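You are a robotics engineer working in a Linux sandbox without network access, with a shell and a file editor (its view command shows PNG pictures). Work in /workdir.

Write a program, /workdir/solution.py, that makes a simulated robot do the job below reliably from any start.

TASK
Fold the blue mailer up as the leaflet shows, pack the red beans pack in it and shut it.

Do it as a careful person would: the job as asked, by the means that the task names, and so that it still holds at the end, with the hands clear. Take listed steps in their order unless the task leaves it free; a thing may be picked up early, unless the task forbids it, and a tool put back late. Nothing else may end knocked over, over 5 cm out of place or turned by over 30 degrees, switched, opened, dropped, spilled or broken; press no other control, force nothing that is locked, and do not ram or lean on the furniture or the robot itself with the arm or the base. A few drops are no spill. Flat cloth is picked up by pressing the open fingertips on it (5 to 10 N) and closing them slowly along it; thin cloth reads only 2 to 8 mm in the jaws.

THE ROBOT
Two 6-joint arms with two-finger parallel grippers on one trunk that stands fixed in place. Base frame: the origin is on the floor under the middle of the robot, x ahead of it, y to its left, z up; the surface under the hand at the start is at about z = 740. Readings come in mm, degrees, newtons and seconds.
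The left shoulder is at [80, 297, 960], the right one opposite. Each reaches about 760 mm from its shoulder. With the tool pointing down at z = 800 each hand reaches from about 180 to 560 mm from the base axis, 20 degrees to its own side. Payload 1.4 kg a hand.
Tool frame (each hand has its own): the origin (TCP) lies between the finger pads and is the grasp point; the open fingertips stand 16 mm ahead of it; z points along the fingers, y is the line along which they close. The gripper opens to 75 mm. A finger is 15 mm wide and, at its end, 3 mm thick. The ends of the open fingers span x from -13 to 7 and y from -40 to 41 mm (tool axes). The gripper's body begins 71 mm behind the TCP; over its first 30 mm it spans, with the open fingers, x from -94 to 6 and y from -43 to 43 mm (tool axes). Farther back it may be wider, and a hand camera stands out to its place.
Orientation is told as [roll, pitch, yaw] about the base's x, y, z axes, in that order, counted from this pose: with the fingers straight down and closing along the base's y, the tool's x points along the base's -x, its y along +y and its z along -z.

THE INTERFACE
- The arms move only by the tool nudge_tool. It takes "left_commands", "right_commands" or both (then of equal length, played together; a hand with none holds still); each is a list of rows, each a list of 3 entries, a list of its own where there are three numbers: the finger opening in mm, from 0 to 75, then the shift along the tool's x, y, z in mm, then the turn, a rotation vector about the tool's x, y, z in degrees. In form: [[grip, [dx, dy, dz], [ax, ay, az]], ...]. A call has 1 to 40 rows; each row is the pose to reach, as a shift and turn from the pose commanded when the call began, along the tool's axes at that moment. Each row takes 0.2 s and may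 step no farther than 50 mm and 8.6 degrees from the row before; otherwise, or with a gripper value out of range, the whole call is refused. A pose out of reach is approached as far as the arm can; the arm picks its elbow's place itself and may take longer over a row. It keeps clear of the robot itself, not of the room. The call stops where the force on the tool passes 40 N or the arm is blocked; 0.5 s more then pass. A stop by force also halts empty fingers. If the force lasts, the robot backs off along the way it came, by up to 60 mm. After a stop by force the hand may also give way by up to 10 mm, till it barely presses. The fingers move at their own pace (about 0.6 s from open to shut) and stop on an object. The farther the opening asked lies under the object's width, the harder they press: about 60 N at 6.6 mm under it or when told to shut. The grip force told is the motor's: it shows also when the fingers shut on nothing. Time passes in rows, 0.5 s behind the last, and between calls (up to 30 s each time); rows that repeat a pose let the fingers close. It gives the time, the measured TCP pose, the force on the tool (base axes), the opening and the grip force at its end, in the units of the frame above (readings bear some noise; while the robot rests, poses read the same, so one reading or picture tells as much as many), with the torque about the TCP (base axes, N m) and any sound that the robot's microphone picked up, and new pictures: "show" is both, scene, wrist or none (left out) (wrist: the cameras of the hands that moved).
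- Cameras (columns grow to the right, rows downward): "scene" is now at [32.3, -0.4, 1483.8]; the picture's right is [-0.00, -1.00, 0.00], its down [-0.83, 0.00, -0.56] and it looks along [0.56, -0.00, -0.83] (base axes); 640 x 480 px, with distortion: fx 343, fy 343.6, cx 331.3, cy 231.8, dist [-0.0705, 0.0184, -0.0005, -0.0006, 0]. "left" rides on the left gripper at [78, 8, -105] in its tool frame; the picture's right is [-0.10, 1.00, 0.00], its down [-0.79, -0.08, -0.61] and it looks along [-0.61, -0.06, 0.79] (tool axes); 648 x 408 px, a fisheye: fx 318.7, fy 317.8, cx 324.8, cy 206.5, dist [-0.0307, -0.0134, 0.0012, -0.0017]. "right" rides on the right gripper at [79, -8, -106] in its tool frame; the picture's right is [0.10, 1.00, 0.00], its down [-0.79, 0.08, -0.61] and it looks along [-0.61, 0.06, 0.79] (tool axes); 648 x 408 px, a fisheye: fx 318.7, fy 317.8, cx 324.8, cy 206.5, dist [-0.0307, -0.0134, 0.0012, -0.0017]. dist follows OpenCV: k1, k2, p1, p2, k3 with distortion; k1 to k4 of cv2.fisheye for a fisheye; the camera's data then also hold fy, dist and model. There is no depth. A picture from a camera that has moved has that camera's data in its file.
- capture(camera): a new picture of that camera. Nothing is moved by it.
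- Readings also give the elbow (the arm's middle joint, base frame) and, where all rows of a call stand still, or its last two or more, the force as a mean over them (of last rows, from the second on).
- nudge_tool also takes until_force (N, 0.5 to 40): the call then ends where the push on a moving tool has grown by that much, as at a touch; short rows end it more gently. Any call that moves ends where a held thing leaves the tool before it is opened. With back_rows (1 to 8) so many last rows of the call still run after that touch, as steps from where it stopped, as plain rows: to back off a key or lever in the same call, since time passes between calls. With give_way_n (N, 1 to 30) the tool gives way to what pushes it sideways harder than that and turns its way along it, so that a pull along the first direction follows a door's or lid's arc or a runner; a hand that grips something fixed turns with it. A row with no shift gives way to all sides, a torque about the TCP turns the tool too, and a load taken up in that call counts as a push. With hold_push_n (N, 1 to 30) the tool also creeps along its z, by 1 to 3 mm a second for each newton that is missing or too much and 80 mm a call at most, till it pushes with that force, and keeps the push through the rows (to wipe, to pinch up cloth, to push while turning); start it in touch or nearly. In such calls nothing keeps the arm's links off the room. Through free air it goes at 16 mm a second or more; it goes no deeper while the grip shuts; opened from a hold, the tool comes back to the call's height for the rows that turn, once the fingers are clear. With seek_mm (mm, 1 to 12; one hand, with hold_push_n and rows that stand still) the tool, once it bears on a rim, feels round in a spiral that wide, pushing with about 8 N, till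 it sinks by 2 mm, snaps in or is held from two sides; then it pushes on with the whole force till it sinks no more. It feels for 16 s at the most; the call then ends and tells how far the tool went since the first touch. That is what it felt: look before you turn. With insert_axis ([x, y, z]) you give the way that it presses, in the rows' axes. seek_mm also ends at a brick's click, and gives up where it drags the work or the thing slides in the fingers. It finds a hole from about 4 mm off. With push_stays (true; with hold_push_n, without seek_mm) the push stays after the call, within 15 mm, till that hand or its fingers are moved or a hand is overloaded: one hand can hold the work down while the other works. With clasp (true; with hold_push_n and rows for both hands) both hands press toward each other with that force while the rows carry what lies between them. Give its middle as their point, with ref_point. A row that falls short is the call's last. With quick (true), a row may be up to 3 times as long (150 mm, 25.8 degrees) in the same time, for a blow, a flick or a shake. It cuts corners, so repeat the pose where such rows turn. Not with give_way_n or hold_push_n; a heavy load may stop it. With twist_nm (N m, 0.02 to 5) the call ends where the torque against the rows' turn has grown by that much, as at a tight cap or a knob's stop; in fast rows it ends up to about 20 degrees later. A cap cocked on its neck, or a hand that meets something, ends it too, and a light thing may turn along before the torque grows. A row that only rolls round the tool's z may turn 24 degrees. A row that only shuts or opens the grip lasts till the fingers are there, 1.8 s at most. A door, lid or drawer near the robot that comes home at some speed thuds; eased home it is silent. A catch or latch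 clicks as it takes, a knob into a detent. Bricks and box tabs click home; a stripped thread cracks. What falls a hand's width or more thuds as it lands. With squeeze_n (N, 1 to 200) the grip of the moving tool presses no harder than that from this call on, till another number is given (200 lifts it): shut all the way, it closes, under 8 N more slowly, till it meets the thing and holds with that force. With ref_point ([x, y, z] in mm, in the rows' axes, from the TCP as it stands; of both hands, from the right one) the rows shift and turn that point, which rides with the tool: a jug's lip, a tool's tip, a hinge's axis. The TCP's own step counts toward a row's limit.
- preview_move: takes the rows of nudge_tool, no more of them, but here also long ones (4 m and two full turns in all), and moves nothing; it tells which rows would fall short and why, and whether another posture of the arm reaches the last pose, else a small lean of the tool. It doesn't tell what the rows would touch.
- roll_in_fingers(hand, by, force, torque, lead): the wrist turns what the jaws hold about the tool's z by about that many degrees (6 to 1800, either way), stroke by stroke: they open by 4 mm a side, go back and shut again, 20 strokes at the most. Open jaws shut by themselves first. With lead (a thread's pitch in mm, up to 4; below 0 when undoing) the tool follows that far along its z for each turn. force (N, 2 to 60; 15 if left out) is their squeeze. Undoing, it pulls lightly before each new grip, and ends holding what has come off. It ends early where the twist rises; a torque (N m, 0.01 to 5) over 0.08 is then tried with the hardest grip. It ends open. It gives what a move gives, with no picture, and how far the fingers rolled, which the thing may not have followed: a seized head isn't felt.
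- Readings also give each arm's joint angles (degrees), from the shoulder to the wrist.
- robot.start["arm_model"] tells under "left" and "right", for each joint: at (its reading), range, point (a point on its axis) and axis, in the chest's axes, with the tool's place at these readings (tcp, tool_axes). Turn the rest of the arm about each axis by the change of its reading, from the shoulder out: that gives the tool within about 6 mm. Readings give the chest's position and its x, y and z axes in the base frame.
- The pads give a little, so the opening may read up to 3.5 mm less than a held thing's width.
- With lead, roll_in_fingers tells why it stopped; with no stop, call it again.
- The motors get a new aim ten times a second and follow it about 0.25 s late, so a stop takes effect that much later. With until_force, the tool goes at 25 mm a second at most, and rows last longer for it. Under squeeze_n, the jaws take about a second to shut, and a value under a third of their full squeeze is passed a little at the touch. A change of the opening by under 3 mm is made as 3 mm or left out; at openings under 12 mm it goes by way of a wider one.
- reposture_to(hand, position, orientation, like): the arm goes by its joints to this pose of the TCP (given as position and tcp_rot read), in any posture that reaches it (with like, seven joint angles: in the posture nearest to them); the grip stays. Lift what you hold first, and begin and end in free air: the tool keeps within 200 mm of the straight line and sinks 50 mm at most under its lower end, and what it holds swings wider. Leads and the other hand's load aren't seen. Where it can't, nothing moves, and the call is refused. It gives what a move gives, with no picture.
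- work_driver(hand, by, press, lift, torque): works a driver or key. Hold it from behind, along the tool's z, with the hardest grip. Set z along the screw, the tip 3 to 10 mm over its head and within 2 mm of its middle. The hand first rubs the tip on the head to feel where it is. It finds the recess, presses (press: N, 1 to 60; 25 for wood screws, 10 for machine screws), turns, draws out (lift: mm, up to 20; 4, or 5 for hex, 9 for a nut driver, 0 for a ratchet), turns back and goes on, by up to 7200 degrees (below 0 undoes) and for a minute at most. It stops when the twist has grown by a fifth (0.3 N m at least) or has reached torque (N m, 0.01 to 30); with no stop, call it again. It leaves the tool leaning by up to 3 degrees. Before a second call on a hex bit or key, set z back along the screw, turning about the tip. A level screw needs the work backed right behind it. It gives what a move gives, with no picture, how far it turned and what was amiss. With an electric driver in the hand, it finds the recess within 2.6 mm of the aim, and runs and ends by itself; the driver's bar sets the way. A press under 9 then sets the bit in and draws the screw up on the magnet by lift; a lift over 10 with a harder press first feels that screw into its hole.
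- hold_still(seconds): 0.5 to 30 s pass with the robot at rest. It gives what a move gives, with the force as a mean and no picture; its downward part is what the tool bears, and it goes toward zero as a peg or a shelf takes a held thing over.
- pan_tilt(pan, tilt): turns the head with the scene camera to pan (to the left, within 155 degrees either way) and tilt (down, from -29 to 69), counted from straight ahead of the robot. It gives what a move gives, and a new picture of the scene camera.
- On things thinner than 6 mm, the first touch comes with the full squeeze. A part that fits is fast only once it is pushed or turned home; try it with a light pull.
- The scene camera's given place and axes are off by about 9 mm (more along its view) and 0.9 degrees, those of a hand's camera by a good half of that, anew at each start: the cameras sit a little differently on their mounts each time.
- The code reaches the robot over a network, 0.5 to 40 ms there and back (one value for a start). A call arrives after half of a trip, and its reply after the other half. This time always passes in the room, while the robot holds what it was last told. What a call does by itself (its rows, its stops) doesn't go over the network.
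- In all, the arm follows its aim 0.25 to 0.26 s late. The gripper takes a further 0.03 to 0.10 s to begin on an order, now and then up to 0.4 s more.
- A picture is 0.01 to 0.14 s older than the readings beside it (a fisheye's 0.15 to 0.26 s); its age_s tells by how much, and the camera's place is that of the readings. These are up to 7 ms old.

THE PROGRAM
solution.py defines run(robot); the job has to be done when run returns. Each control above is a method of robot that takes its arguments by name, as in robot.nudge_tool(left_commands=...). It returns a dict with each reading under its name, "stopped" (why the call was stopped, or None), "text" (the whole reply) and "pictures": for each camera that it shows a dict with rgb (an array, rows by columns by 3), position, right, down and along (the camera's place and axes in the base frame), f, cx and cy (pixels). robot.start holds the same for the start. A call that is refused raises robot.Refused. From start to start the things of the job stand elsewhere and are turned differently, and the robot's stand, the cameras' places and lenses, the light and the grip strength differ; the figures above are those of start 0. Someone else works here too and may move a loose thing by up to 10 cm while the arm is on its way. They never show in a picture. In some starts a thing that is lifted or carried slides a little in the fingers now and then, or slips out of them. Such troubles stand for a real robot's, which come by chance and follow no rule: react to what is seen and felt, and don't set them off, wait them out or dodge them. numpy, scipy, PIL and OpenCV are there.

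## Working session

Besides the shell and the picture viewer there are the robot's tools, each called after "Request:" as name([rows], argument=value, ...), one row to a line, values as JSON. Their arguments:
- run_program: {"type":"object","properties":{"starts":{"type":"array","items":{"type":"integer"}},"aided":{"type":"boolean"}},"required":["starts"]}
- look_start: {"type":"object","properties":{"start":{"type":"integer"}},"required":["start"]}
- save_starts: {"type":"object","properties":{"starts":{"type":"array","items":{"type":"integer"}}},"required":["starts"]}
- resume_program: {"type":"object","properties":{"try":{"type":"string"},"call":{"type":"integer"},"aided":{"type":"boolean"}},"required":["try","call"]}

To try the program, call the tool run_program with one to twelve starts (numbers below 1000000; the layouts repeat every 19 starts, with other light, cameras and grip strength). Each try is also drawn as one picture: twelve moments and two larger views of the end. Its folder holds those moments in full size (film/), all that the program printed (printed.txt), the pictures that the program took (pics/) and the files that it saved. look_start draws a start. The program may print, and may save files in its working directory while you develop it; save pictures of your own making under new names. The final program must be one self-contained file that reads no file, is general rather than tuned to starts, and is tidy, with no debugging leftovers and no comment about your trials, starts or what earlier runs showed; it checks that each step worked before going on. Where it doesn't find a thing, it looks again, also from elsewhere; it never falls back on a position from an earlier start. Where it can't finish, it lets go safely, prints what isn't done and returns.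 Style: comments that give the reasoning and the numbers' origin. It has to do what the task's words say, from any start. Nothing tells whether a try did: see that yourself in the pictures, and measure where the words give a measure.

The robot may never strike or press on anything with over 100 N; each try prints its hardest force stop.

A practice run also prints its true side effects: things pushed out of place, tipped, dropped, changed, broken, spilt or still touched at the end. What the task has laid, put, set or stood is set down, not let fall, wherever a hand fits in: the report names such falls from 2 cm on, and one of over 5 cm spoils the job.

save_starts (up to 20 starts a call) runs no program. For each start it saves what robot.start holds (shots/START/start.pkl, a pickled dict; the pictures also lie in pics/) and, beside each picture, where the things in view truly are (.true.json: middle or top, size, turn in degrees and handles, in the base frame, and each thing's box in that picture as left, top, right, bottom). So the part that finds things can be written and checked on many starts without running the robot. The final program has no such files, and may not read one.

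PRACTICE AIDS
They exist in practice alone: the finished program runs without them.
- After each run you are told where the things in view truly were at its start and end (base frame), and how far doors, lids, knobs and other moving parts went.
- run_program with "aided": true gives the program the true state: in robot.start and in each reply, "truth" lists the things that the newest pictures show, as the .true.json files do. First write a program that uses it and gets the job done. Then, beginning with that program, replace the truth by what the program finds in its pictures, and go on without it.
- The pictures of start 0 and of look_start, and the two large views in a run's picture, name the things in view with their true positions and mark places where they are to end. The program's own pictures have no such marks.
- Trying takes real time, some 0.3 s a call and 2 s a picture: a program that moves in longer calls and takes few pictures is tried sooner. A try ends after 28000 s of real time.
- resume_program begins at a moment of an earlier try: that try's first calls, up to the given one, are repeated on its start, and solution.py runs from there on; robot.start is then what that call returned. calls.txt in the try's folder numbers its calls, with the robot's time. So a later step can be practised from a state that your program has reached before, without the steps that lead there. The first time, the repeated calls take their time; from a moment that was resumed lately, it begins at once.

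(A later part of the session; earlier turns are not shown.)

```bash
cd /workdir/dev && cat src/p5_job.py src/p6_walls.py
```

```text
# ------------------------------------------------------------------------------------------------------------- the job

MIRROR = np.diag([1., -1, 1, 1])
# Where the work is done: between the beam in front of the robot and the limit of its wrists, to about 10 mm.
FLAT_PLACE, BOX_PLACE = lying(332, 54, 0), lying(379, 55, 0)


def posture(p, turn=0, lean=(0, 0)):
    """A left hand's fingertips at p. At turn 0 the jaws close along y and the camera is toward the robot; at 90 they
    close along x and the camera is outward. lean tips the hand's top toward +x and +y."""
    return T(Rotation.from_rotvec((-lean[1], lean[0], 0), degrees=True).as_matrix() @ rz(-turn) @ DOWN, p)


def waypoint(frame, hand, p, turn=0, lean=(0, 0), opening=0, pad=0, force=NO_FORCE, on=EYE):
    """A waypoint from a hand's own coordinates in a frame. With pad 1 or -1, p is the tip of the finger that is
    outward or inward at turn 0. on places the posture within the frame."""
    M = on @ posture(p, turn, lean) @ T(p=(0, -pad * opening / 2, 0))
    return (frame @ (M if hand == 'left' else MIRROR @ M @ MIRROR), opening,
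            frame[:3, :3] @ (np.array(force, float) * (1, SIDE[hand], 1)))


def pressing(way, newtons, above):
    """Come down on a waypoint from above and press there."""
    return [raised(way, above), raised(way, 6)] + [(way[0], way[1], np.array([0, 0, -f])) for f in (2, newtons)]


class Job:
    """The robot, and what is known of the mailer: its frame and the angles of its creases."""

    def __init__(self, robot):
        self.calibration = Calibration()
        self.arms = Arms(robot, self.calibration)
        self.move = self.arms.move
        self.frame, self.fold = EYE, {}
        self.way_back = {hand: [] for hand in HANDS}  # how a hand that holds the mailer down came there

    def at(self, hand, *posture_, **details):
        return waypoint(self.frame, hand, *posture_, **details)

    def own(self, hand, force):
        return self.at(hand, NO_FORCE, force=force)[2]

    def hold(self, hand, *posture_, newtons, above):
        return pressing(self.at(hand, *posture_), newtons, above)

    def press_down(self, hand, ways, newtons):
        """Take a hand along waypoints and press at the last one."""
        self.move({hand: ways[:-1] + [(*ways[-1][:2], np.array([0, 0, -f])) for f in (2, newtons)]})
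        self.way_back[hand] = ways[::-1]

    def withdraw(self, *hands, **options):
        self.move({hand: self.way_back[hand] + self.home(hand) for hand in hands}, **options)
        self.way_back.update({hand: [] for hand in hands})

    def lift_off(self, hand, distance=100):
        """Stop pushing and draw back along the fingers, through the room that they take up already."""
        pose, opening, _ = self.arms.way(hand)
        return [(pose @ T(p=(0, 0, -d)), opening, NO_FORCE) for d in (0, distance)]

    def home(self, hand):
        """Beside the mailer, clear of it, with the hand's camera on it."""
        return [self.at(hand, (-25, 190, 155), 75, (-12, 10), 75)]

    def aside(self, hand):
        """High up, and out of the head camera's way."""
        return [waypoint(lying(0, 0, 0), hand, (270, 420, 210), 0, (0, 0), 75)]


# ------------------------------------------------------------------------------- getting to know the arms and the blank

# Postures like those of the work, from which a hand's camera sees the blank. The first ones keep well above the table,
# since the hands may then be some centimetres off.
FIRST_VIEWS = [((-50, 170, 140), 45, (-15, 15), 75), ((-40, 130, 120), 0, (10, 15), 75),
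               ((10, 220, 120), 0, (5, 38), 75), ((40, 170, 120), 90, (0, 10), 75)]
CLOSE_VIEWS = [((-40, 150, 50), -15, (0, 25), 75), ((-10, 220, 50), 10, (-15, 5), 50),
               ((-20, 130, 70), 90, (-15, 30), 25), ((70, 130, 90), 110, (5, 0), 25)]


def scan(job):
    """Find the flat blank with the head camera, the hands out of its way."""
    for pan, tilt in ((8, 62), (35, 55), (-20, 55), (8, 40)):
        job.move({hand: job.aside(hand) for hand in HANDS})
        job.arms.call('pan_tilt', pan=pan, tilt=tilt)
        shot, = job.arms.shots()
        if note_blank(job, shot):
            return
    raise Trouble("the flat mailer isn't to be seen")


def note_blank(job, shot):
    """Take the flat blank's place from a picture of the head camera."""
    calibration = job.calibration
    rough = find_blank(shot, calibration.camera(shot))
    if rough is None:
        return False
    calibration.places.append(place_of(rough))
    found = calibration.add(shot)
    job.frame = calibration.blank()
    return found


def survey(job, views):
    """Look at the blank from several postures of both hands, which tells how the arms and cameras truly stand."""
    calibration = job.calibration
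    for _ in range(3):
        before, earlier = job.frame, len(calibration.sightings)
        x, y, _ = place_of(job.frame)
        for view in views:
            # A blank that lies far out is seen from as near as the hands come with ease.
            centres = {hand: lying(np.clip(x, 310, 360), s * np.clip(s * y, -140, 90), 0) for hand, s in SIDE.items()}
            job.move({hand: [waypoint(centres[hand], hand, *view)] for hand in HANDS}, rest=2, show='wrist')
            for shot in job.arms.shots():
                calibration.add(shot)
        job.frame = calibration.blank()
        job.move({hand: job.lift_off(hand, 40) + job.aside(hand) for hand in HANDS}, show='scene')
        before, later = job.frame, len(calibration.sightings)
        if not note_blank(job, job.arms.shots()[0]):
            scan(job)
        if (gap(before, job.frame) < (3, 1)).all() and later - earlier >= len(views):
            return
        del calibration.sightings[earlier:later]  # the blank was moved meanwhile
        calibration.solve()
        job.frame = calibration.blank()
    raise Trouble("the hands' cameras don't find the mailer")


# Where a hand may press, and how it leans: one of these is in its reach all the way and clear of the robot's beam.
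SLIDE_SPOTS = [(20, 130, 0, 10), (20, 130, -10, 20), (20, 200, -10, 20), (20, 200, -15, 35), (20, 200, -20, 45),
               (85, 125, 0, 10), (85, 125, -10, 25), (85, 125, -15, 40), (175, 120, -10, 25), (175, 120, -20, 40)]


def slide(job, target):
    """Press two fingertips on the flat blank and draw it toward a place."""
    move = place_of(target) - place_of(job.frame)
    move[2] = np.clip((move[2] + 180) % 360 - 180, -40, 40)
    end = lying(*(place_of(job.frame) + move))
    ways = {}
    for hand in HANDS:
        options = []
        for x, y, *lean in SLIDE_SPOTS:
            start, goal = (app(frame, (x, SIDE[hand] * y, CARD)) for frame in (job.frame, end))
            first = waypoint(T(p=start), hand, NO_FORCE, 45, lean)
            # The fingers hold the card (friction 0.65) better than the table does (0.35, which the pull has to make up for).
            pull = 9 * (.45 * (goal - start) / max(np.linalg.norm(goal - start), 8) - (0, 0, 1))
            option = [(first[0], 0, pull), (T(p=goal - start) @ first[0], 0, pull)]
            least = min(map(job.arms.arm[hand].room, option + [raised(forceless(first), 80)]))
            options.append((min(least, 12, (start[0] - 270) / 2), option))
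        ways[hand] = max(options, key=lambda o: o[0])[1]
    job.move({hand: [raised(forceless(w[0]), 80)] for hand, w in ways.items()})
    job.move({hand: pressing(forceless(w[0]), 9, 30) for hand, w in ways.items()})
    job.move(ways, step=14, rest=1)
    for _ in range(2):
        lags = {hand: job.arms.lag(hand) - job.arms.way(hand)[0][:3, 3] + ways[hand][1][0][:3, 3] for hand in HANDS}
        if max(np.linalg.norm(lag[:2]) for lag in lags.values()) > 4:
            job.move({hand: [(T(p=lag * (1, 1, 0)) @ job.arms.way(hand)[0], 0, ways[hand][1][2])]
                      for hand, lag in lags.items()}, rest=1)
    job.move({hand: [(job.arms.way(hand)[0], 0, w[1][2] * k) for k in (.6, .3, 0)] + job.lift_off(hand, 80)[1:]
              for hand, w in ways.items()})


def bring_blank(job):
    for _ in range(6):
        if (abs(place_of(inv(FLAT_PLACE) @ job.frame)) < (8, 14, 4)).all():
            return
        slide(job, FLAT_PLACE)
        job.move({hand: job.aside(hand) for hand in HANDS}, show='scene')
        if not note_blank(job, job.arms.shots()[0]):
            scan(job)
    raise Trouble("the flat mailer doesn't slide to where both hands reach it")


# ------------------------------------------------------------------------------------------------------------ the pack

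GRIP_HEIGHT = 16.  # of the fingertips over the pack's bottom: high enough for the fingers to clear the mailer's walls
PACK_WEIGHT = np.array([0, 0, 2.5])  # 8 oz, by its label


def see_pack(job):
    """Find the pack on the table: with the head camera, else from above with the right hand's."""
    job.move({hand: job.aside(hand) for hand in HANDS})
    for spot in (None, (300, 150), (380, 280), (260, 330), (300, 0)):
        if spot:
            job.move({'right': [waypoint(lying(0, 0, 0), 'right', (*spot, 230), 0, (0, 10), 75)]}, rest=2)
        shot = job.arms.capture('right' if spot else 'scene')
        found = find_pack(shot, job.calibration.camera(shot))
        if found:
            return found
    raise Trouble("the pack isn't to be seen")


def choose_grip(job, pack, goals, upright):
    """How the right hand takes the pack so that it can also set it down at one of the goals: the pose of the
    fingertips in the pack's frame, and that goal. upright is the weight given to keeping the hand so."""
    arm, options = job.arms.arm['right'], []
    for turn in (0, 180):
        for along in range(-40, 41, 8):
            for across in (0, -6, 6):  # the pads bear a little slant
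                grip = posture((np.sign(along) * max(abs(along) - 16, 0) / 2, 0, GRIP_HEIGHT), turn, (along, across))
                for goal in goals:
                    least = min(arm.room((T(p=(0, 0, z)) @ frame @ grip, 0, NO_FORCE))
                                for frame, z in ((pack, 0), (pack, 70), (goal, 0), (goal, 80)))
                    options.append((min(least, 10) - abs(along) * (.08 + upright) - abs(across) / 2, grip, goal))
    return max(options, key=lambda o: o[0])[1:]


def take_pack(job, pack, size, goals, upright):
    """Grip the pack across its width, after a look from close above. Gives the grip, the goal and the pack's pose."""
    for _ in range(4):
        grip, goal = choose_grip(job, pack, goals, upright)
        way = (pack @ grip, 75, NO_FORCE)
        job.move({'right': [raised(way, 70)]}, rest=2, show='wrist')
        shot, = job.arms.shots()
        before, (pack, size) = pack, find_pack(shot, job.calibration.camera(shot)) or see_pack(job)
        if (pack[:3, 0] @ before[:3, 0]) < 0:
            pack = pack @ T(rz(180))
        if (gap(before, pack) < (10, 6)).all() and np.linalg.norm(job.arms.tips('right')[:2, 3] - way[0][:2, 3]) < 15:
            break
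    way = (pack @ grip, 75, NO_FORCE)
    job.move({'right': [raised(way, 40), way]}, rest=1)
    if abs(job.arms.jaws('right', 0, 12) - size[1] + 1) > 4:  # a light carton: a few times its weight, no more
        job.arms.jaws('right', 75)
        job.move({'right': [raised(way, 70)]})
        raise Trouble('the fingers missed the pack')
    return grip, goal, pack


def park_pack(job):
    """Set the pack down behind the right flap's place: clear of the blank and the hands, and easy to take again."""
    goals = [lying(510, -220, turn) for turn in (0, 180)]
    for _ in range(4):
        pack, size = see_pack(job)
        if any((gap(pack, goal) < (25, 15)).all() for goal in goals):
            return
        try:
            grip, goal, pack = take_pack(job, pack, size, goals, 0)
        except Trouble:
            continue
        # Carried just off the table, so that it can't fall if it slips.
        carried = [(T(p=(0, 0, 9)) @ frame @ grip, 0, PACK_WEIGHT) for frame in (pack, goal)]
        down = (goal @ grip, 0, NO_FORCE)
        job.move({'right': carried + [down]}, step=25, rest=1)
        job.arms.jaws('right', 75)
        job.move({'right': [raised(opened(down, 75), 80)]})
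        job.arms.resync()
    raise Trouble("the pack can't be put out of the way")


def load_pack(job):
    """Carry the pack over the side wall and set it down on the mailer's floor."""
    goals = [job.frame @ T(rz(turn), (-3, 0, CARD)) for turn in (90, -90)]
    grip, goal, pack = take_pack(job, *see_pack(job), goals, .25)
    width = job.arms.opening('right')

    def over(frame, height, x=0, y=0):
        return T(p=job.frame[:3, :3] @ (x, y, height)) @ frame @ grip, 0, PACK_WEIGHT

    # Just off the table till it is beside the mailer, well in front of the lid's wing, and turned only there.
    unturned = T(pack[:3, :3], goal[:3, 3])
    job.move({'right': [over(pack, 10), over(unturned, 8, 10, -262), over(unturned, 8, -35, -218),
                        over(goal, 8, -30, -205)]}, step=30)
    job.move({'right': [over(goal, 84, -20, -195), over(goal, 84, -15, -110), over(goal, 82, -5)]})
    down = goal @ grip
    job.move({'right': [over(goal, 32), over(goal, 4), (down, 0, -PACK_WEIGHT / 2)]}, step=20, rest=1)
    job.arms.jaws('right', width + 8)
    job.move({'right': [(over(goal, z, x)[0], width + 8, NO_FORCE) for z, x in ((42, 0), (82, -7))]})


def prepare(job):
    """Get to know the arms, and bring the blank to where both hands reach all of it."""
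    scan(job)
    survey(job, FIRST_VIEWS)
    park_pack(job)
    bring_blank(job)
    survey(job, CLOSE_VIEWS)


# --------------------------------------------------------------------------------------------- the front and back walls
# A crease first resists with about 2 N m a metre, breaks at 15 to 20 degrees and then springs back to about 0.6 of
# the angle that it was held at. So every fold that is to stand upright is first bent to about 150 degrees and held.

FRONT, BACK = -1, 1


def by_wall(side, angle, up, y, out):
    """A point by the front or back wall at an angle: up along it from its crease, and out from it."""
    c, s = cs(angle)
    return np.array([side * (WALL_X + up * c + out * s), y, MID + up * s - out * c])


def wall_force(side, angle, newtons):
    c, s = cs(angle)
    return newtons * np.array([-side * s, 0, c])


def on_flap(x, crease, angle, reach, z=.5):
    """A point of a side flap that is turned by an angle about a crease at (y, z) = (crease, z)."""
    c, s = cs(angle)
    return np.array([x, crease + reach * c, z + reach * s])


def flap_force(angle, along, across):
    """A force on such a flap: along it toward the crease, and across it in the way that it turns."""
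    c, s = cs(angle)
    return np.array([0, -along * c - across * s, across * c - along * s])


def slant(angle):
    """The direction that leans outward from upright by an angle."""
    return np.array([0, *cs(angle)[::-1]])


def pinch(job, hand, squeeze):
    """Shut the fingers on a panel, and make sure that it is between them."""
    width = job.arms.jaws(hand, 0, squeeze)
    if not 1 < width < CARD + 3:
        raise Trouble('the fingers missed the card')


def settle(job, hand, most):
    """Push harder or less till the fingertips are at their waypoint."""
    for _ in range(4):
        pose, opening, force = job.arms.way(hand)
        lag = job.arms.lag(hand) @ unit(force)
        if abs(lag) < 1.5:
            return
        job.move({hand: [(pose, opening, unit(force) * np.clip(np.linalg.norm(force) + .4 * lag, .3, most))]}, rest=1)


def follow(job, hand, ways, most=20):
    """Go from waypoint to waypoint, and aim beyond them by as much as the fingertips stay behind, up to a limit."""
    beyond = np.zeros(3)
    for pose, opening, force in ways:
        for _ in range(3):
            job.move({hand: [(T(p=beyond) @ pose, opening, force)]}, step=20, rest=1)
            lag = job.arms.lag(hand) - beyond
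            beyond += .7 * lag
            beyond /= max(np.linalg.norm(beyond) / most, 1)
            if np.linalg.norm(lag) < 4:
                break


def curl(job, hand):
    """Break the last crease of a flat side flap. One fingertip presses against the cut edge and takes it up by
    friction, while the other bears on the card by that crease; else the one 7 mm behind it may yield instead.
    The tips lean so that their lower corners lead, or they would ride over the edge."""
    def way(angle, tilt, force=NO_FORCE, out=0, z=.5):
        return job.at(hand, (0, END_Y + out, z), 8, (7, tilt), 56, 1, force, about_crease('+y', INNER_Y - 1, angle))

    holder = OTHER[hand]
    job.move({holder: job.hold(holder, (0, 85, 5), 0, (0, 30), newtons=25, above=70),
              hand: [way(0, 11, out=8, z=90), way(0, 11, out=8, z=30)]})
    job.move({hand: [way(0, 11, out=7, z=8), way(0, 11, (0, 0, -1), 6)]
              + [way(0, 11, force) for force in ((0, -1, -3), (0, -6, -5), (0, -8, -3))]}, step=8)
    job.move({hand: [way(a, 2, flap_force(a, 8, -3)) for a in (0, 4, 8, 14, 20, 27, 34, 40)]}, step=8, rest=4)
    job.move({hand: [way(32, 5, flap_force(32, 5, -1)), way(22, 10, out=3), way(15, 15, out=12), way(5, 15, out=14, z=70)]})


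def tilt_floor(job):
    """No finger gets under the front wall as it lies. So stand the end of the left flap up as a handle, and turn the
    floor up by it while the back wall is held down; the crease then keeps the front edge off the table."""
    def pusher(angle):
        lean = lerp(angle, (50, 90), (15, 0))
        p = on_flap(0, 164 + angle / 64, angle, 64.5, MID) - lerp(angle, (25, 90), (15, 26)) * slant(lean)
        return job.at('left', p, 0, (lerp(angle, (25, 90), (4, -18)), lean), lerp(angle, (60, 90), (40, 24)), 1,
                      flap_force(angle, lerp(angle, (25, 50, 90), (1.5, 2.5, 0)), lerp(angle, (25, 50), (0, 1.5))))

    def handle(angle, effort=1.):
        force = effort * min(angle / 15, 1) * tilted(angle)[:3, :3] @ (1, 0, 2)
        return job.at('left', (0, 164, 40), 0, (-18, 0), force=force, on=tilted(angle))

    job.move({'left': [job.at('left', (0, 240, z), 0, (4, 15), 40, 1) for z in (90, 30)],
              'right': job.hold('right', (72, 25, 5), 70, (10, 35), newtons=25, above=60)})
    job.move({'left': [job.at('left', (0, 233, 7), 0, (4, 15), 40, 1), *map(pusher, range(20, 91, 7)),
                       opened(handle(0), 24)]})
    pinch(job, 'left', 35)
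    job.move({'left': [handle(a) for a in (5, 10, 15, 22, 29, 35)]}, rest=3)
    job.move({'left': [handle(25, .5), handle(17, 0)]})
    job.arms.jaws('left', 50)
    job.move({'left': [raised(job.arms.way('left'), 45)]})


def on_front(job, floor, angle, opening=0, down=0, up=34, y=33):
    """The left hand's fingers about the front wall, with the floor tilted by an angle."""
    panel = panel_frames({'floor': floor, 'front': angle})['front']
    return job.at('left', NO_FORCE, 90, (0, 38), opening, force=(0, 0, -down),
                  on=panel @ T(ry(-90), (-WALL_X - up, y, MID)))


def fold_front(job):
    """Get a finger under the lifted front edge, raise it till the wall can be pinched, and fold it over while the
    floor is laid down again."""
    def under_edge(angle, along=0, across=0, out=0):
        (c, s), lean, length = cs(angle), lerp(angle, (10, 22, 65), (-1, -9, -25)), WALL_X + 116.7
        p = (WALL_X - (length + out) * c, 33, .5 + length * s) - lerp(angle, (15, 65), (15, 28)) * ry(lean)[:, 2]
        return job.at('left', NO_FORCE, 90, (0, lerp(angle, (0, 55), (5, 38))), lerp(angle, (22, 51), (72, 40)), -1,
                      (along * c + across * s, 0, across * c - along * s), T(ry(lean), p))

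    job.move({'left': [job.at('left', (-70, 150, 135), 45, (-5, 10), 72), raised(under_edge(10, out=10), 85),
                       under_edge(10, out=10)]})
    job.move({'left': [under_edge(a, lerp(a, (12, 22, 40, 65), (0, 3.5, 2, 0)), lerp(a, (15, 30), (0, 2)))
                       for a in (10, 16, 22, 30, 37, 44, 51, 58, 65)]})
    job.move({'left': [on_front(job, 65, 0)]}, squeeze_n=45)
    pinch(job, 'left', 45)
    job.move({'right': job.lift_off('right', 70) + job.home('right')})
    # It is drawn back meanwhile, so that the lid rises clear of whatever stands behind it.
    job.move({'left': [(T(p=(-15, 0, 0)) @ pose, 0, force) for pose, _, force in
                       (on_front(job, floor, angle, 0, min(angle / 10, 3)) for floor, angle in
                        ((62, 3), (58, 10), (50, 22), (40, 35), (30, 50), (20, 65), (12, 77), (7, 83), (4, 86),
                         (2, 88), (0, 90)))]})
    job.move({'left': [on_front(job, 0, angle, 0, 6) for angle in (100, 110, 120, 130)]})
    job.move({'left': [on_front(job, 0, angle, 0, 6) for angle in (115, 100, 87, 75)]})


def back_pusher(job, angle, effort=1.):
    """The right hand behind the lid. It slides toward the wall as that goes over, or the lid's crease would yield."""
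    p = by_wall(BACK, angle, lerp(angle, (95, 125, 145), (190, 130, 84)), 55, lerp(angle, (40, 90, 130), (20, 10, 4)))
    return job.at('right', p, 0, (lerp(angle, (60, 120), (-25, 0)), lerp(angle, (80, 130), (62, 45))),
                  force=wall_force(BACK, angle, effort * lerp(angle, (22, 35, 100, 130, 150), (0, 1.2, 1.2, 2, 3.5))))


def front_pusher(job, angle, effort=1.):
    return job.at('right', by_wall(FRONT, angle, 50, 45, lerp(angle, (60, 90, 150), (9, 4, 2.5))), 90,
                  (lerp(angle, (55, 90), (-6, -14)), 12),
                  force=wall_force(FRONT, angle, effort * lerp(angle, (65, 95, 135, 150), (0, 3, 3.5, 5.5))))


def behind_lid(job, angle):
    """The right hand goes under the lid, which stands off the table by this angle while the floor is held down."""
    def way(y, lean, z=0):
        p = by_wall(BACK, angle, lerp(angle, (22, 60), (180, 190)), y, lerp(angle, (10, 22), (17, 30))) + (0, 0, z)
        return job.at('right', p, 0, (lerp(angle, (60, 120), (-25, 0)), lean))

    job.move({'right': [way(195, 50, lerp(angle, (22, 60), (70, 0))), way(115, 62), way(55, 62),
                        back_pusher(job, angle + 2)]})


def release_front(job):
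    job.move({'left': [on_front(job, 0, 75)]})
    job.arms.jaws('left', 36)
    job.move({'left': [on_front(job, 0, 75, 36, up=90), job.at('left', (-30, 130, 100), 45, (0, 30), 10)]})


def hold_flap(job):
    job.move({'left': job.hold('left', (15, 152, 5), 0, (0, 30), newtons=25, above=70)})


def overbend_back(job):
    job.move({'right': [back_pusher(job, angle) for angle in (*range(25, 136, 10), 143, 150)
                        if angle > job.fold['back']]})
    settle(job, 'right', 8)
    job.arms.wait(11)  # the crease creeps for about so long
    job.move({'right': [back_pusher(job, angle, lerp(angle, (90, 150), (0, 1))) for angle in range(140, 69, -11)]
              + [job.at('right', (110, 170, 190), 0, (-20, 55)), job.at('right', (-20, 215, 170), 45, (-10, 25))]})


def overbend_front(job):
    job.move({'right': [job.at('right', (-85, 110, 120), 90, (-6, 12)), raised(front_pusher(job, 55), 45),
                        front_pusher(job, 55)]})
    job.move({'right': [front_pusher(job, angle) for angle in (68, 80, 92, 104, 116, 128, 138, 148)]})
    settle(job, 'right', 10)
    job.arms.wait(11)
    job.move({'right': [front_pusher(job, angle, lerp(angle, (90, 150), (0, 1))) for angle in range(135, 69, -13)]
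              + [raised(front_pusher(job, 70, 0), 45), job.at('right', (-70, 130, 130), 70, (-14, 12))]})


def shift(job, target):
    """Draw the mailer to a place by its front wall. The fingers stay above the pack, if that is in."""
    def way(opening=0, down=0, up=44):
        return on_front(job, 0, job.fold['front'], opening, down, up, 20)

    job.move({'left': [way(32, up=100), way(32)]})
    pinch(job, 'left', 35)
    job.frame = target
    follow(job, 'left', [way(down=1)] * 2, 12)
    job.move({'left': [way(down=1)]})
    job.arms.jaws('left', 32)
    job.move({'left': [way(32, up=100)]})
```

```bash
cd /workdir/dev && cat src/p7_sides.py src/p8_lid.py; echo ------; cat x2.py; echo -----; cat hooks.py; echo -----; cat mk2.py; cat tr.sh
```

```text
# --------------------------------------------------------------------------------------------- the ears and the sides

def by_ear(side, angle, reach, out, z):
    """A point beside an ear of an upright wall, and the direction that folds it in."""
    c, s = cs(angle)
    normal = np.array([side * c, s, 0])
    return np.array([side * WALL_X, EAR_Y, z]) + reach * np.array([-side * s, c, 0]) + out * normal, -normal


def path_at(table, angle):
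    """The row of a table (first column: an angle) for an angle, interpolated."""
    return [lerp(angle, np.array(table)[:, 0], column) for column in np.array(table).T[1:]]


# How a fingertip takes an ear round. It climbs while the ear swings to the middle and comes down again beyond it,
# which keeps the wall upright; else the ear's lower edge would jam on the flap.
#             angle reach out   z  turn    lean   force
EAR_PATH = {
    BACK: [(-20, 36, 7, 18, 5, 0, 53, 0), (0, 36, 7, 19, 5, -2, 51, 1.3), (20, 36, 7, 20, -3, -9, 46, 2.6),
           (40, 37, 7, 23, -10, -25, 42, 1.9), (55, 38, 7, 26, -8, -38, 39, 1.4), (65, 40, 7, 28, 10, -46, 34, 1.2),
           (75, 41, 7, 30, 45, -45, 30, 1), (85, 40, 7, 31, 80, -34, 35, 1), (95, 38, 6, 32, 90, -26, 36, .9),
           (125, 34, 5, 24, 90, -24, 34, .8), (160, 34, 3, 14, 90, -25, 30, .8)],
    FRONT: [(-20, 41, 4, 14, 90, -18, 16, 0), (0, 41, 4, 14, 90, -18, 16, 0), (15, 42, 6, 16, 90, -18, 22, 2.2),
            (30, 42, 9, 23, 90, -15, 31, 1.5), (45, 41, 9, 29, 90, -12, 37, 1), (60, 39, 9, 34, 90, -8, 40, 1),
            (90, 35, 8, 38, 90, -3, 40, .8), (120, 33, 10, 28, 90, 0, 36, .8), (140, 32, 9, 21, 90, 3, 36, .8),
            (162, 30, 7, 14, 90, 5, 36, .8)]}


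def ear_pusher(job, hand, side, angle, effort=1., highest=99):
    reach, out, z, turn, *lean, newtons = path_at(EAR_PATH[side], angle)
    p, inward = by_ear(side, angle, reach, out, min(z, highest))
    return job.at(hand, p, turn, lean, force=effort * newtons * inward)


def hold_floor(job, hand, newtons):
    """Press on the floor between the walls. So turned, the hand clears them, the lid and the other hand's work."""
    way = job.at(hand, (-14, 55, 5), 90, (-9, 20))
    job.press_down(hand, [job.at(hand, (-10, 115, 120), 85, (-15, 32)), job.at(hand, (-8, 58, 60), 90, (-15, 32)),
                          raised(way, 6), way], newtons)


def fold_back_ear(job, hand):
    job.move({hand: [job.at(hand, (20, 190, 110), 10, (-5, 35)), job.at(hand, (78, 180, 70), 5, (0, 53)),
                     job.at(hand, (78, 150, 35), 5, (0, 53))]
              + [ear_pusher(job, hand, BACK, a) for a in (-20, 0, 10, 20, 40, 55, 65, 75, 85, 95, 110, 125, 140, 160)]})
    job.arms.wait(3)
    job.move({hand: [ear_pusher(job, hand, BACK, a, effort, 16) for a, effort in ((140, .6), (125, .3), (110, 0), (95, 0))]
              + [job.at(hand, (18, 130, 25), 90, (-18, 36)), job.at(hand, (-15, 150, 70), 90, (-10, 28))]})


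def fold_front_ear(job, hand):
    job.move({hand: [raised(ear_pusher(job, hand, FRONT, -20), 54)]
              + [ear_pusher(job, hand, FRONT, a) for a in (-20, 0, 8, 15, 22, 30, 45, 60, 75, 90, 105, 120, 140, 152, 162)]})
    job.arms.wait(4)
    job.move({hand: [ear_pusher(job, hand, FRONT, a, effort, 16) for a, effort in ((140, .6), (120, .3), (100, 0), (80, 0))]
              + [job.at(hand, (-20, 140, 90), 90, (-5, 30))]})


def right_back_wall(job, hand):
    """Folding an ear drags its wall open a little; a touch brings it back upright."""
    def way(angle, newtons):
        return job.at(hand, by_wall(BACK, angle, 115, 78, 7), 0, (6, 45), force=wall_force(BACK, angle, newtons))

    job.move({hand: [job.at(hand, (60, 215, 130), 0, (0, 40)), job.at(hand, (125, 170, 110), 0, (2, 45)),
                     way(62, 0), way(72, 0), way(82, .6), way(92, 1.2)]}, rest=2)
    job.move({hand: [way(85, .5), way(75, 0), way(62, 0), job.at(hand, (120, 175, 110), 0, (2, 45)),
                     job.at(hand, (20, 200, 120), 20, (0, 35))]})


def right_front_wall(job, hand):
    def way(angle, newtons):
        return job.at(hand, by_wall(FRONT, angle, 50, 80, 5), 90, (-8, 30), force=wall_force(FRONT, angle, newtons))

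    above = job.at(hand, (-75, 120, 100), 90, (-8, 28))
    job.move({hand: [above, way(62, 0), way(78, 0), way(85, 1), way(93, 2)]}, rest=2)
    job.move({hand: [way(85, .5), way(75, 0), way(62, 0), above, job.at(hand, (-40, 200, 110), 30, (-8, 25))]})


def roll_flap(job, hand, start):
    """Roll the curled end of a flap right over onto the rest, so that it keeps a hook of about 100 degrees.
    While the end rises the finger overhangs it and presses it toward its crease, or the flap's root would yield."""
    def way(angle, effort=1.):
        lean, z = lerp(angle, (15, 45, 75, 105, 135), (28, 14, 2, 2, 24)), MID + angle / 60
        if angle < 106:
            p = on_flap(-20, 170, angle, 61.5, z) - lerp(angle, (10, 20, 45, 105), (11, 15, 14, 21)) * slant(lean - 18)
        else:
            p = on_flap(-20, 167, angle, lerp(angle, (105, 150), (41, 44)), z) - flap_force(angle, 0, 3.5)
        force = flap_force(angle, lerp(angle, (10, 20, 45, 75, 105, 130), (0, 3, 3, 2, 1, 0)),
                           lerp(angle, (10, 25, 75, 120, 165, 178), (0, 2.5, 2.8, 2, 1.5, 6)))
        return job.at(hand, p, 0, (lerp(angle, (25, 90), (-5, -17)), lean), force=effort * force)

    beside = (T(p=job.own(hand, (0, 12, 0))) @ way(start - 2)[0], 0, NO_FORCE)
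    job.move({hand: [raised(beside, 60 if start > 30 else 20)]}, rest=2)
    job.move({hand: [beside] + [way(a) for a in (12, 20, 27, 36, 46, 56, 66, 76, 90, 105) if a >= start]})
    job.move({hand: [way(a) for a in (120, 135, 150, 165, 178)]}, rest=12)
    job.move({hand: [way(165, .8), way(145, .5), way(125, .2), way(110, 0), job.at(hand, (-15, 175, 55), 0, (-12, 15)),
                     job.at(hand, (-10, 195, 80), 0, (-5, 20)), job.at(hand, (-10, 210, 110), 0, (-5, 25))]})


def stand_flap(job, hand, length=70.5):
    """Stand the hooked flap up: lift its nose by friction, get a pad under it and push it upright."""
    def nose(angle, force, out=0, z=0):
        opening = max(lerp(angle, (2, 28), (40, 66)), lerp(z, (7, 45), (40, 68)))  # the hook stays between the fingers
        return job.at(hand, on_flap(-34, OUTER_Y, angle, length + out, z + .5), -8,
                      (lerp(angle, (5, 30), (-9, -17)), lerp(angle, (5, 35), (16, 26))), opening, 1, force)

    def lift(angle):
        return flap_force(angle, 6, lerp(angle, (0, 18, 35), (0, 3.3, 2)))

    def under(angle, out=0):
        lean = lerp(angle, (45, 88), (45, 25))
        if angle < 45:
            p = on_flap(-16, OUTER_Y, angle, length + out) - 12 * slant(lean)
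        else:
            p = on_flap(-16, OUTER_Y, angle, lerp(angle, (45, 88), (58, 53)), MID) - flap_force(angle, 0, MID)
        force = flap_force(angle, lerp(angle, (10, 20, 45), (0, .7, 0)), lerp(angle, (10, 20), (0, 1.3)))
        return job.at(hand, NO_FORCE, 0, (-19, 0), lerp(angle, (10, 25), (70, 73)), 1, force, T(rx(-lean), p))

    job.move({hand: [nose(0, NO_FORCE, 22, z) for z in (100, 80, 45)] + [nose(0, NO_FORCE, 12, 20)]})
    job.move({hand: [nose(0, NO_FORCE, 9, 7), nose(0, (0, 0, -1), 7, .9)]
              + [nose(0, force, 0, .9) for force in ((0, -1, -3), (0, -6, -4), (0, -6, -1))]
              + [nose(a, lift(a)) for a in (2, 5, 10, 15, 20, 27, 34)]}, step=9, rest=2)
    job.move({hand: [nose(25, lift(25) / 2), nose(16, NO_FORCE, 3), nose(12, NO_FORCE, 12), under(11, 12)]})
    job.move({hand: [under(a) for a in (11, 18, 26, 35, 45, 55, 66, 77, 88)]})


def astride_side(job, hand, inner, outer, force, x=20, lean=-41):
    """The jaws over a side wall, with the tips of the inner and the outer finger at these (y, z)."""
    (y, z), (dy, dz) = np.add(inner, outer) / 2, np.subtract(outer, inner)
    return job.at(hand, NO_FORCE, 0, (lean, 0), np.hypot(dy, dz), 0, force,
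                  T(rx(np.degrees(np.arctan2(dz, dy))), (x, y, z)))


def lock_flap(job, hand):
    """Close the jaws round the hooked flap, which takes its end down inside the ears, and press its ridge with the
    palm till both tabs click into the floor's slots. The hand leans far back, so that the palm reaches the ridge."""
    def way(z, opening, newtons, out=0):
        return job.at(hand, (20, EAR_Y + out, z), 0, (-41, 0), opening, 0, (.2 * newtons, 0, -newtons))

    job.move({hand: [astride_side(job, hand, (54, 80), (100, 55), (0, -1, 0), -16, -19),
                     astride_side(job, hand, (54, 82), (100, 54), (1, -1, 0), -4, -33),
                     astride_side(job, hand, (54, 82), (100, 54), (1, -1, 0))]}, rest=1)
    job.move({hand: [astride_side(job, hand, *row) for row in (
        ((56, 62), (100, 46), (0, -.5, -.5)), ((60, 50), (100, 39), (0, 0, -1)), ((66, 38), (100, 32), (0, 0, -1.5)),
        ((72, 27), (100, 25), (0, -.5, -1.5)))]}, step=7, rest=1)
    arms, holder = job.arms, OTHER[hand]
    # The closing jaws centre the wall between them, so the mailer has to be free to follow.
    job.move({hand: [way(22, 18, 1, -4)]}, rest=1)
    job.withdraw(holder)
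    arms.clicks, arms.arm[hand].contact = 0, PALM
    # The tabs meet the slots when the wall is as thick as its three layers and their play.
    for opening in (9.8, 9.2, 10.3):
        job.move({hand: [way(21, 18, 1)]}, rest=1)
        arms.jaws(hand, opening)
        for newtons in range(4, 33, 4):
            if arms.clicks < 2 and abs(arms.opening(hand) - opening) < 1:
                job.move({hand: [way(13, opening, newtons)]}, rest=2)
        if arms.clicks >= 2:
            job.move({hand: [way(12, opening, 1), way(17, opening, -1)]})  # else the opening fingers drag the ridge
            break
        job.move({hand: [way(21, opening, 1)]})
    arms.jaws(hand, 26)
    arms.arm[hand].contact = TIP
    job.move({hand: [way(30, 30, 0), job.at(hand, (5, 95, 80), 0, (-35, 0), 30),
                     job.at(hand, (-20, 160, 120), 10, (-25, 10), 30)]})


# ------------------------------------------------------------------------------------------------------------- the lid

def lid_frames(lid, tuck=0):
    frames = panel_frames({'back': 90, 'lid': lid, 'tuck': tuck})
    return frames['lid'], frames['tuck']


def lid_angle(job):
    """How far the lid leans in from upright."""
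    return job.fold['back'] + job.fold['lid'] - 90


def on_lid(job, hand, lid, opening=0, out=0, down=0, lean=50):
    """The fingers about the lid, reaching in over its upper edge."""
    return job.at(hand, (WALL_X + MID, 44, 150) + out * slant(lean), 90, (0, lean), opening, 0, (0, 0, -down),
                  lid_frames(lid)[0] @ inv(lid_frames(0)[0]))


def hold_ridge(job, x=0):
    """The left hand presses on the left side wall, clear of the lid and its wing. The wall is only 10 mm thick, so
    the hand may slide off outside; it then tries farther in."""
    for y in (92, 89, 86):
        way = job.at('left', (x, y, 67), 0, (-15, 46))
        job.press_down('left', [job.at('left', (x, 170, 140), 10, (-15, 40)), raised(way, 35)] + [raised(way, 6)] * 3
                       + [way], 14)
        job.arms.wait(.5)
        if job.arms.lag('left')[2] < 15:
            return
        job.move({'left': [job.at('left', (x - 10, 120, 70), 0, (-15, 46))]})
    raise Trouble("the left hand doesn't find the side wall")


def open_lid(job):
    """Bend the lid back: with the pack in its jaws the hand is wider than the mailer."""
    def way(*details, **more):
        return on_lid(job, 'right', *details, lean=72, **more)  # nearly level, or the wrist couldn't follow

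    hold_floor(job, 'left', 22)
    job.move({'right': [way(lid_angle(job), 40, out) for out in (125, 0)]})
    pinch(job, 'right', 45)
    job.move({'right': [way(lid, down=2) for lid in (-10, -22, -34)]}, rest=5)
    job.move({'right': [way(-14)]})
    job.arms.jaws('right', 40)
    job.move({'right': [way(-14, 40, 125)]})


#            angle reach out  z   turn    lean   force
WING_PATH = [(-20, 38, 7, 112, -15, -2, 50, 0), (20, 38, 7, 112, -15, -12, 50, 4), (55, 40, 7, 114, -5, -27, 48, 2.6),
             (75, 42, 7, 116, 45, -33, 46, 2), (95, 42, 6, 118, 90, -24, 48, 1.8), (125, 40, 5, 118, 90, -21, 50, 1.8),
             (160, 40, 3, 118, 90, -23, 50, 1.8)]


def fold_wing(job, hand):
    """One hand holds the lid while the other takes a wing round and holds it bent."""
    def way(angle, effort=1.):
        reach, out, z, turn, *lean, newtons = path_at(WING_PATH, angle)
        p, inward = by_ear(BACK, angle, reach, out, z)
        return job.at(hand, p + (MID, WING_Y - EAR_Y, 0), turn, lean, force=effort * newtons * inward)

    holder = OTHER[hand]
    job.move({holder: [on_lid(job, holder, lid_angle(job), 40, out) for out in (110, 0)],
              hand: [job.at(hand, (70, 215, 150), 0, (-2, 45))]})
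    pinch(job, holder, 45)
    job.move({holder: [on_lid(job, holder, lid_angle(job), down=4), on_lid(job, holder, 3, down=8)]})
    job.move({hand: [way(a) for a in (-25, -5, 10, 25, 40, 55, 65, 75, 85, 95, 110, 125, 140, 152)]})
    job.arms.wait(5)
    job.move({hand: [way(135, .6), way(115, .3), way(95, 0), way(80, 0)]})
    job.move({holder: [on_lid(job, holder, 0)]})
    job.arms.jaws(holder, 40)
    job.move({holder: [on_lid(job, holder, 0, 40, 110), job.at(holder, (20, 200, 220), 60, (-10, 30), 40)],
              hand: [job.at(hand, (10, 180, 160), 70, (-10, 35)), job.at(hand, (20, 210, 200), 60, (-10, 30))]})


def fold_tuck(job):
    """Pinch the tuck flap and turn it down, taking the lid back a little so that the wrist can follow."""
    def way(lid, tuck, opening=0, down=0, up=27, y=30):
        return job.at('right', NO_FORCE, 90, (0, 48), opening, force=(0, 0, -down),
                      on=lid_frames(lid, tuck)[1] @ T(ry(90), (TUCK_X + up, y, MID)))

    lid, tuck = lid_angle(job), job.fold['tuck']
    hold_ridge(job)
    job.move({'right': [way(lid, tuck, 40, up=90, y=85), way(lid, tuck, 40)]})
    pinch(job, 'right', 50)
    job.move({'right': [way(*angles, down=3) for angles in
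                        ((0, 0), (0, 12), (0, 25), (0, 45), (-6, 65), (-14, 82), (-22, 97))]})
    job.arms.wait(8)
    job.move({'right': [way(-14, 82, down=3), way(-6, 65, down=1), way(0, 52)]})
    job.arms.jaws('right', 30)
    job.move({'right': [way(0, 52, 30, up=75, y=70)]})


def astride_lid(job, far, near, force=NO_FORCE):
    """The right hand's jaws with their tips at these points in the mailer's middle plane."""
    dx, _, dz = np.subtract(far, near)
    return job.at('right', NO_FORCE, 90, (0, lerp(far[0], (25, 60), (25, 45))), np.hypot(dx, dz), 0, force,
                  T(ry(np.degrees(np.arctan2(-dz, dx))), np.add(far, near) / 2))


def feel_lid(job):
    """With the right hand's fingertips on the lid and the tuck flap: the lid's angle, and how far from the crease
    between the two they bear on the flap and on the lid."""
    pose, width = inv(job.frame) @ job.arms.tips('right'), job.arms.opening('right')
    near, far = sorted(app(pose, [(0, k * width / 2, 0) for k in (-1, 1)]), key=lambda p: p[0])
    x, _, z = far - app(lid_frames(0)[0], (LID_X, 0, MID))
    lid = np.degrees(np.arctan2(-x, z))
    on_tuck = np.linalg.norm((near - app(lid_frames(lid)[0], (TUCK_X, 0, MID)))[::2])
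    return lid, np.clip(on_tuck, 22, 38), np.clip(TUCK_X - LID_X - np.hypot(x, z), 18, 32)


def shut_lid(job):
    """With one finger on the lid and one on the tuck flap, bend the flap past square and bring the lid down, so that
    the flap enters behind the front wall (it clears that from 105 degrees on). Then press the lid home."""
    def corner(lid, tuck, on_tuck, on_top, push=0, behind=0, effort=1):
        top, flap = lid_frames(lid, tuck)
        force = effort * lerp(tuck, (55, 80), (0, 4)) * np.array([lerp(lid, (8, 18), (.3, 0)), 0, -1]) + push * top[:3, 2]
        return astride_lid(job, app(top, (TUCK_X - on_top, 0, -1 - behind)), app(flap, (TUCK_X + on_tuck, 0, -1)), force)

    def press(lid, newtons):
        far = app(lid_frames(lid)[0], (TUCK_X - 26, 0, -1))
        return astride_lid(job, far, far - 52 * ry(-lerp(lid, (68, 85), (18, 0)))[:, 0], (0, 0, -newtons))

    first = corner(lid_angle(job), job.fold['tuck'] - 8, 42, -32, behind=10, effort=0)
    hold_ridge(job, -30)
    job.move({'right': [job.at('right', (20, 120, 240), 85, (0, 40), 45), raised(first, 25), first]})
    follow(job, 'right', [corner(4, 65, 42, -18, behind=10), corner(7, 88, 40, 4, behind=10),
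                          corner(9, 108, 38, 20, behind=6), corner(11, 117, 36, 25)], 12)
    push, (lid, *grip) = 1., feel_lid(job)
    for goal in (20, 28, 36, 47, 56, 63, 68):
        for _ in range(3):
            if lid < goal - 4:
                job.move({'right': [corner(goal, 117, *grip, push)]}, step=20, rest=1)
                lid, *felt = feel_lid(job)
                push = np.clip(push + .2 * (goal - lid), -1, 6)  # a degree of lag takes about 0.3 N to make up
                grip = felt if goal <= 36 else grip  # later the mailer is free to slide, which would falsify it
        if goal == 36:
            job.withdraw('left')  # the wing is about to come down on it
            push = min(push, 1.5)
    if lid < 62:
        raise Trouble("the lid doesn't come down")
    job.move({'right': [press(68, 2)]}, rest=2)
    job.move({'right': [press(76, 3), press(84, 4), press(90, 5)]}, rest=1)
    job.move({'right': [press(91, 14)]}, rest=3)
    job.arms.wait(10)
    job.move({'right': [press(91, 0), raised(press(90, 0), 60)]})


------
def go_home(job):
    for h in HANDS: job.way_back[h] = job.way_back[h] or job.lift_off(h, 100 if job.arms.way(h)[2].any() else 0)
    job.withdraw(*HANDS, rest=2, show='both')
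def look(job, home=True):
    if home: go_home(job)
    else: job.move({'left': job.home('left')}, rest=2, show='both')
    job.frame = job.D @ lying(*true_place(job.arms.reading)); job.fold.update(TRUTH); say('LOOK', place_of(job.frame)); job.arms.resync() if home else None
def begin(job):
    prepare(job); job.D = job.frame @ inv(lying(*true_place(job.arms.reading))); say('frame', place_of(job.frame), 'true', true_place(job.arms.reading), 'sightings', len(job.calibration.sightings)); go_home(job)
def curls(job, hand): curl(job, hand); look(job)
def walls(job):
    tilt_floor(job); fold_front(job); under_lid(job); look(job, False); hold_flap(job); overbend_back(job); overbend_front(job); look(job)
def moved(job): shift(job, BOX_PLACE); look(job)
def ears(job, hand):
    hold_floor(job, OTHER[hand], 18); fold_back_ear(job, hand); fold_front_ear(job, hand); look(job)
def roll(job, hand):
    hold_floor(job, OTHER[hand], 18)
    roll_flap(job, hand, 36 if hand == 'left' else 12)
    if hand == 'left': right_back_wall(job, hand); right_front_wall(job, hand)
    look(job)
def side(job, hand):
    hold_floor(job, OTHER[hand], 25); stand_flap(job, hand); lock_flap(job, hand); look(job)
def pack(job): load_pack(job); look(job)
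def wing(job, hand): fold_wing(job, hand); look(job)
def tuck(job): fold_tuck(job); look(job)
def shut(job): shut_lid(job); look(job)
def lean(job): open_lid(job); look(job)
STEPS = [(begin,), (curls, 'right'), (curls, 'left'), (walls,), (moved,), (ears, 'left'), (ears, 'right'), (roll, 'left'), (side, 'left'), (roll, 'right'), (side, 'right'), (lean,), (pack,), (wing, 'left'), (wing, 'right'), (tuck,), (shut,)]
def check(job, name, h=''):
    f = lambda k: job.fold.get((h + ' ' + k).strip(), 0)
    ok = {'curls': lambda: f('inner') > max(7, f('top')), 'walls': lambda: min(f('front'), f('back')) > 78, 'ears': lambda: min(f('front ear'), f('back ear')) > 75,
          'roll': lambda: f('inner') > 70, 'side': lambda: f('top') > 75 and f('outer') > 85, 'wing': lambda: f('wing') > 75, 'tuck': lambda: f('tuck') > 35, 'shut': lambda: f('lid') > 85,
          'pack': lambda: np.linalg.norm(np.array(things(job.arms.reading)['red beans pack']['centre'][:2]) - true_place(job.arms.reading)[:2]) < 15}.get(name, lambda: True)()
    if not ok: raise Trouble('check ' + name + ' ' + h)
def work(robot):
    job = Job(robot)
    if RESUME: TRUTH.update(job.fold); look(job)
    for i in range(getattr(job, 'stage', -1) + 1, len(STEPS)):
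        job.stage = i; say('==', STEPS[i][0].__name__, *STEPS[i][1:]); STEPS[i][0](job, *STEPS[i][1:]); check(job, STEPS[i][0].__name__, *STEPS[i][1:])
-----
# ---- development only
import pickle, time, sys
np.set_printoptions(suppress=True, precision=1, linewidth=200)
LOG, SEEN, TRUTH, T0 = [], {}, {}, time.time()
def things(r): return {t['name'].replace('blue mailer ', ''): t for t in r.get('truth', [])}
SHORT = {'front wall': 'front', 'back wall': 'back', 'lid': 'lid', 'tuck flap': 'tuck'}
for _h in HANDS: SHORT.update({_h + ' front ear': _h + ' front ear', _h + ' back ear': _h + ' back ear', _h + ' lid wing': _h + ' wing', _h + ' outer wall': _h + ' outer', _h + ' wall top': _h + ' top', _h + ' inner wall': _h + ' inner'})
def true_place(r):
    m = things(r).get('blue mailer')
    if m: SEEN['place'] = np.array([*m['centre'][:2], m['yaw'] + 90.])
    return SEEN.get('place')
def true_fold(r): return {SHORT[k]: v['now'] for k, v in things(r).items() if k in SHORT and 'now' in v}
def changes(r):
    m = things(r).get('blue mailer'); out = ''; true_place(r)
    if m and SEEN.get('M') != (m['centre'], m['yaw'], m['tilt']): SEEN['M'] = (m['centre'], m['yaw'], m['tilt']); out = 'M(%d %d %d)%d t%d ' % (*m['centre'], m['yaw'] + 90, m['tilt'])
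    m = things(r).get('red beans pack')
    if m and SEEN.get('P') != (m['centre'], m['yaw'], m['tilt']): SEEN['P'] = (m['centre'], m['yaw'], m['tilt']); out += 'P(%d %d %d)%d t%d ' % (*m['centre'], m['yaw'], m['tilt'])
    for k, v in sorted(true_fold(r).items()):
        TRUTH[k] = v
        if abs(v - SEEN.get(k, 0)) > 1.4: SEEN[k] = v; out += '%s=%d ' % (''.join(w[0] for w in k.split()) if ' ' in k else k, round(v))
    return out
OUT = open('trace.txt', 'w')
def say(*a): print(*a, file=OUT, flush=True)
_call = Arms.call
def _logged(self, name, **kw):
    r = _call(self, name, **kw); f = sys._getframe(1); tags = []
    while f and f.f_code.co_name not in ('run', 'work'):
        if f.f_code.co_name not in ('play', 'move', 'wait', 'capture', 'wrapped'): tags.append('%s:%d' % (f.f_code.co_name, f.f_lineno) if not tags else f.f_code.co_name)
        f = f.f_back
    n = len(LOG) + 1 + FIRST; job = JOB[0]; R = job.frame[:3, :3].T; v = lambda x: '(%s)' % ' '.join('%.0f' % a for a in x)
    hands = ' '.join('%s%s e%s F%s g%.1f' % (h[0], v((inv(job.frame) @ self.tips(h))[:3, 3] * (1, SIDE[h], 1)), v(-R @ self.lag(h) * (1, SIDE[h], 1)), v(R @ r[h + '_ft_force'] * (1, SIDE[h], 1)), r[h + '_opening']) for h in HANDS if h + '_commands' in kw)
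    extra = ' '.join(l[:90] for l in r['text'].split('\n') if 'short by' in l or 'heard' in l) + (' STOP ' + r['stopped'][:90] if r['stopped'] else '')
    say(n, '%.0f' % r['clock'], '<'.join(tags[:2]), name[:4] if name != 'nudge_tool' else '', hands, '|', changes(r), extra)
    d = {k: x for k, x in r.items() if k not in ('text', 'arm_model', 'pictures')}
    d.update(n=n, tag='<'.join(tags), moved=[h for h in HANDS if h + '_commands' in kw], pictures={c: {**p, 'rgb': cv2.imencode('.png', p['rgb'])[1]} for c, p in r['pictures'].items()}, state=state(job)); LOG.append(d)
    return r
Arms.call = _logged
def state(job):
    c = job.calibration; cp = lambda d: {k: np.array(x) for k, x in d.items()}
    return pickle.loads(pickle.dumps(dict(job={k: x for k, x in vars(job).items() if k not in ('calibration', 'arms', 'move')}, joints=cp(c.joints), shoulders=cp(c.shoulders), mounts=cp(c.mounts), places=[p.copy() for p in c.places], arm={h: {k: x for k, x in vars(a).items() if k != 'calibration'} for h, a in job.arms.arm.items()})))
JOB, FIRST = [], 0
_init = Job.__init__
def _made(self, robot):
    global FIRST
    _init(self, robot); JOB[:] = [self]
    if RESUME:
        FIRST, s = pickle.loads(RESUME); vars(self).update(s['job']); c = self.calibration; c.joints.update(s['joints']); c.shoulders.update(s['shoulders']); c.mounts.update(s['mounts']); c.places = s['places']
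        for h in HANDS: a = self.arms.arm[h]; vars(a).update(s['arm'][h]); a.command = fk(h, a.bent(a.way) + FRICTION * a.direction)
Job.__init__ = _made
def run(robot):
    try: work(robot)
    except Trouble as e: print('TROUBLE', e); say('TROUBLE', e); JOB[0].arms.capture('scene')
    finally: pickle.dump(LOG, open('log.pkl', 'wb')); print('real %.0f' % (time.time() - T0))
-----
import sys, pickle, glob
# mk2.py exp.py [run call]
res = None
if len(sys.argv) > 2:
    L = pickle.load(open(glob.glob('/workdir/runs/%03d_start%s/log.pkl' % (int(sys.argv[2].split('_')[0]), sys.argv[2].split('_')[1]))[0], 'rb')); d = [x for x in L if x['n'] == int(sys.argv[3])][-1]
    res = pickle.dumps((d['n'], d['state']))
src = ''.join(open(f).read() for f in sorted(glob.glob('/workdir/dev/src/p[0-9]*.py')))
if sys.argv[1] != 'final': src += '_run = globals().get("run")\n' + open('/workdir/dev/hooks.py').read() + open('/workdir/dev/' + sys.argv[1]).read() + '\nRESUME = %r\n' % res
compile(src, 's', 'exec'); open('/workdir/solution.py', 'w').write(src)
#!/bin/sh
# tr.sh run start from-pattern [to-pattern]
sed -n "/$3/,/${4:-NOTHING}/p" /workdir/runs/$(printf %03d $1)_start$2/trace.txt | grep -v "survey\|see_pack\|scan\|go_home\|^LOOK" | sed 's/<[a-z_]*//; s/ g0\.[0-9]//g; s/:[0-9]* / /; s/  */ /g; s/STOP stopped in//' | cut -c1-${W:-150}
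```

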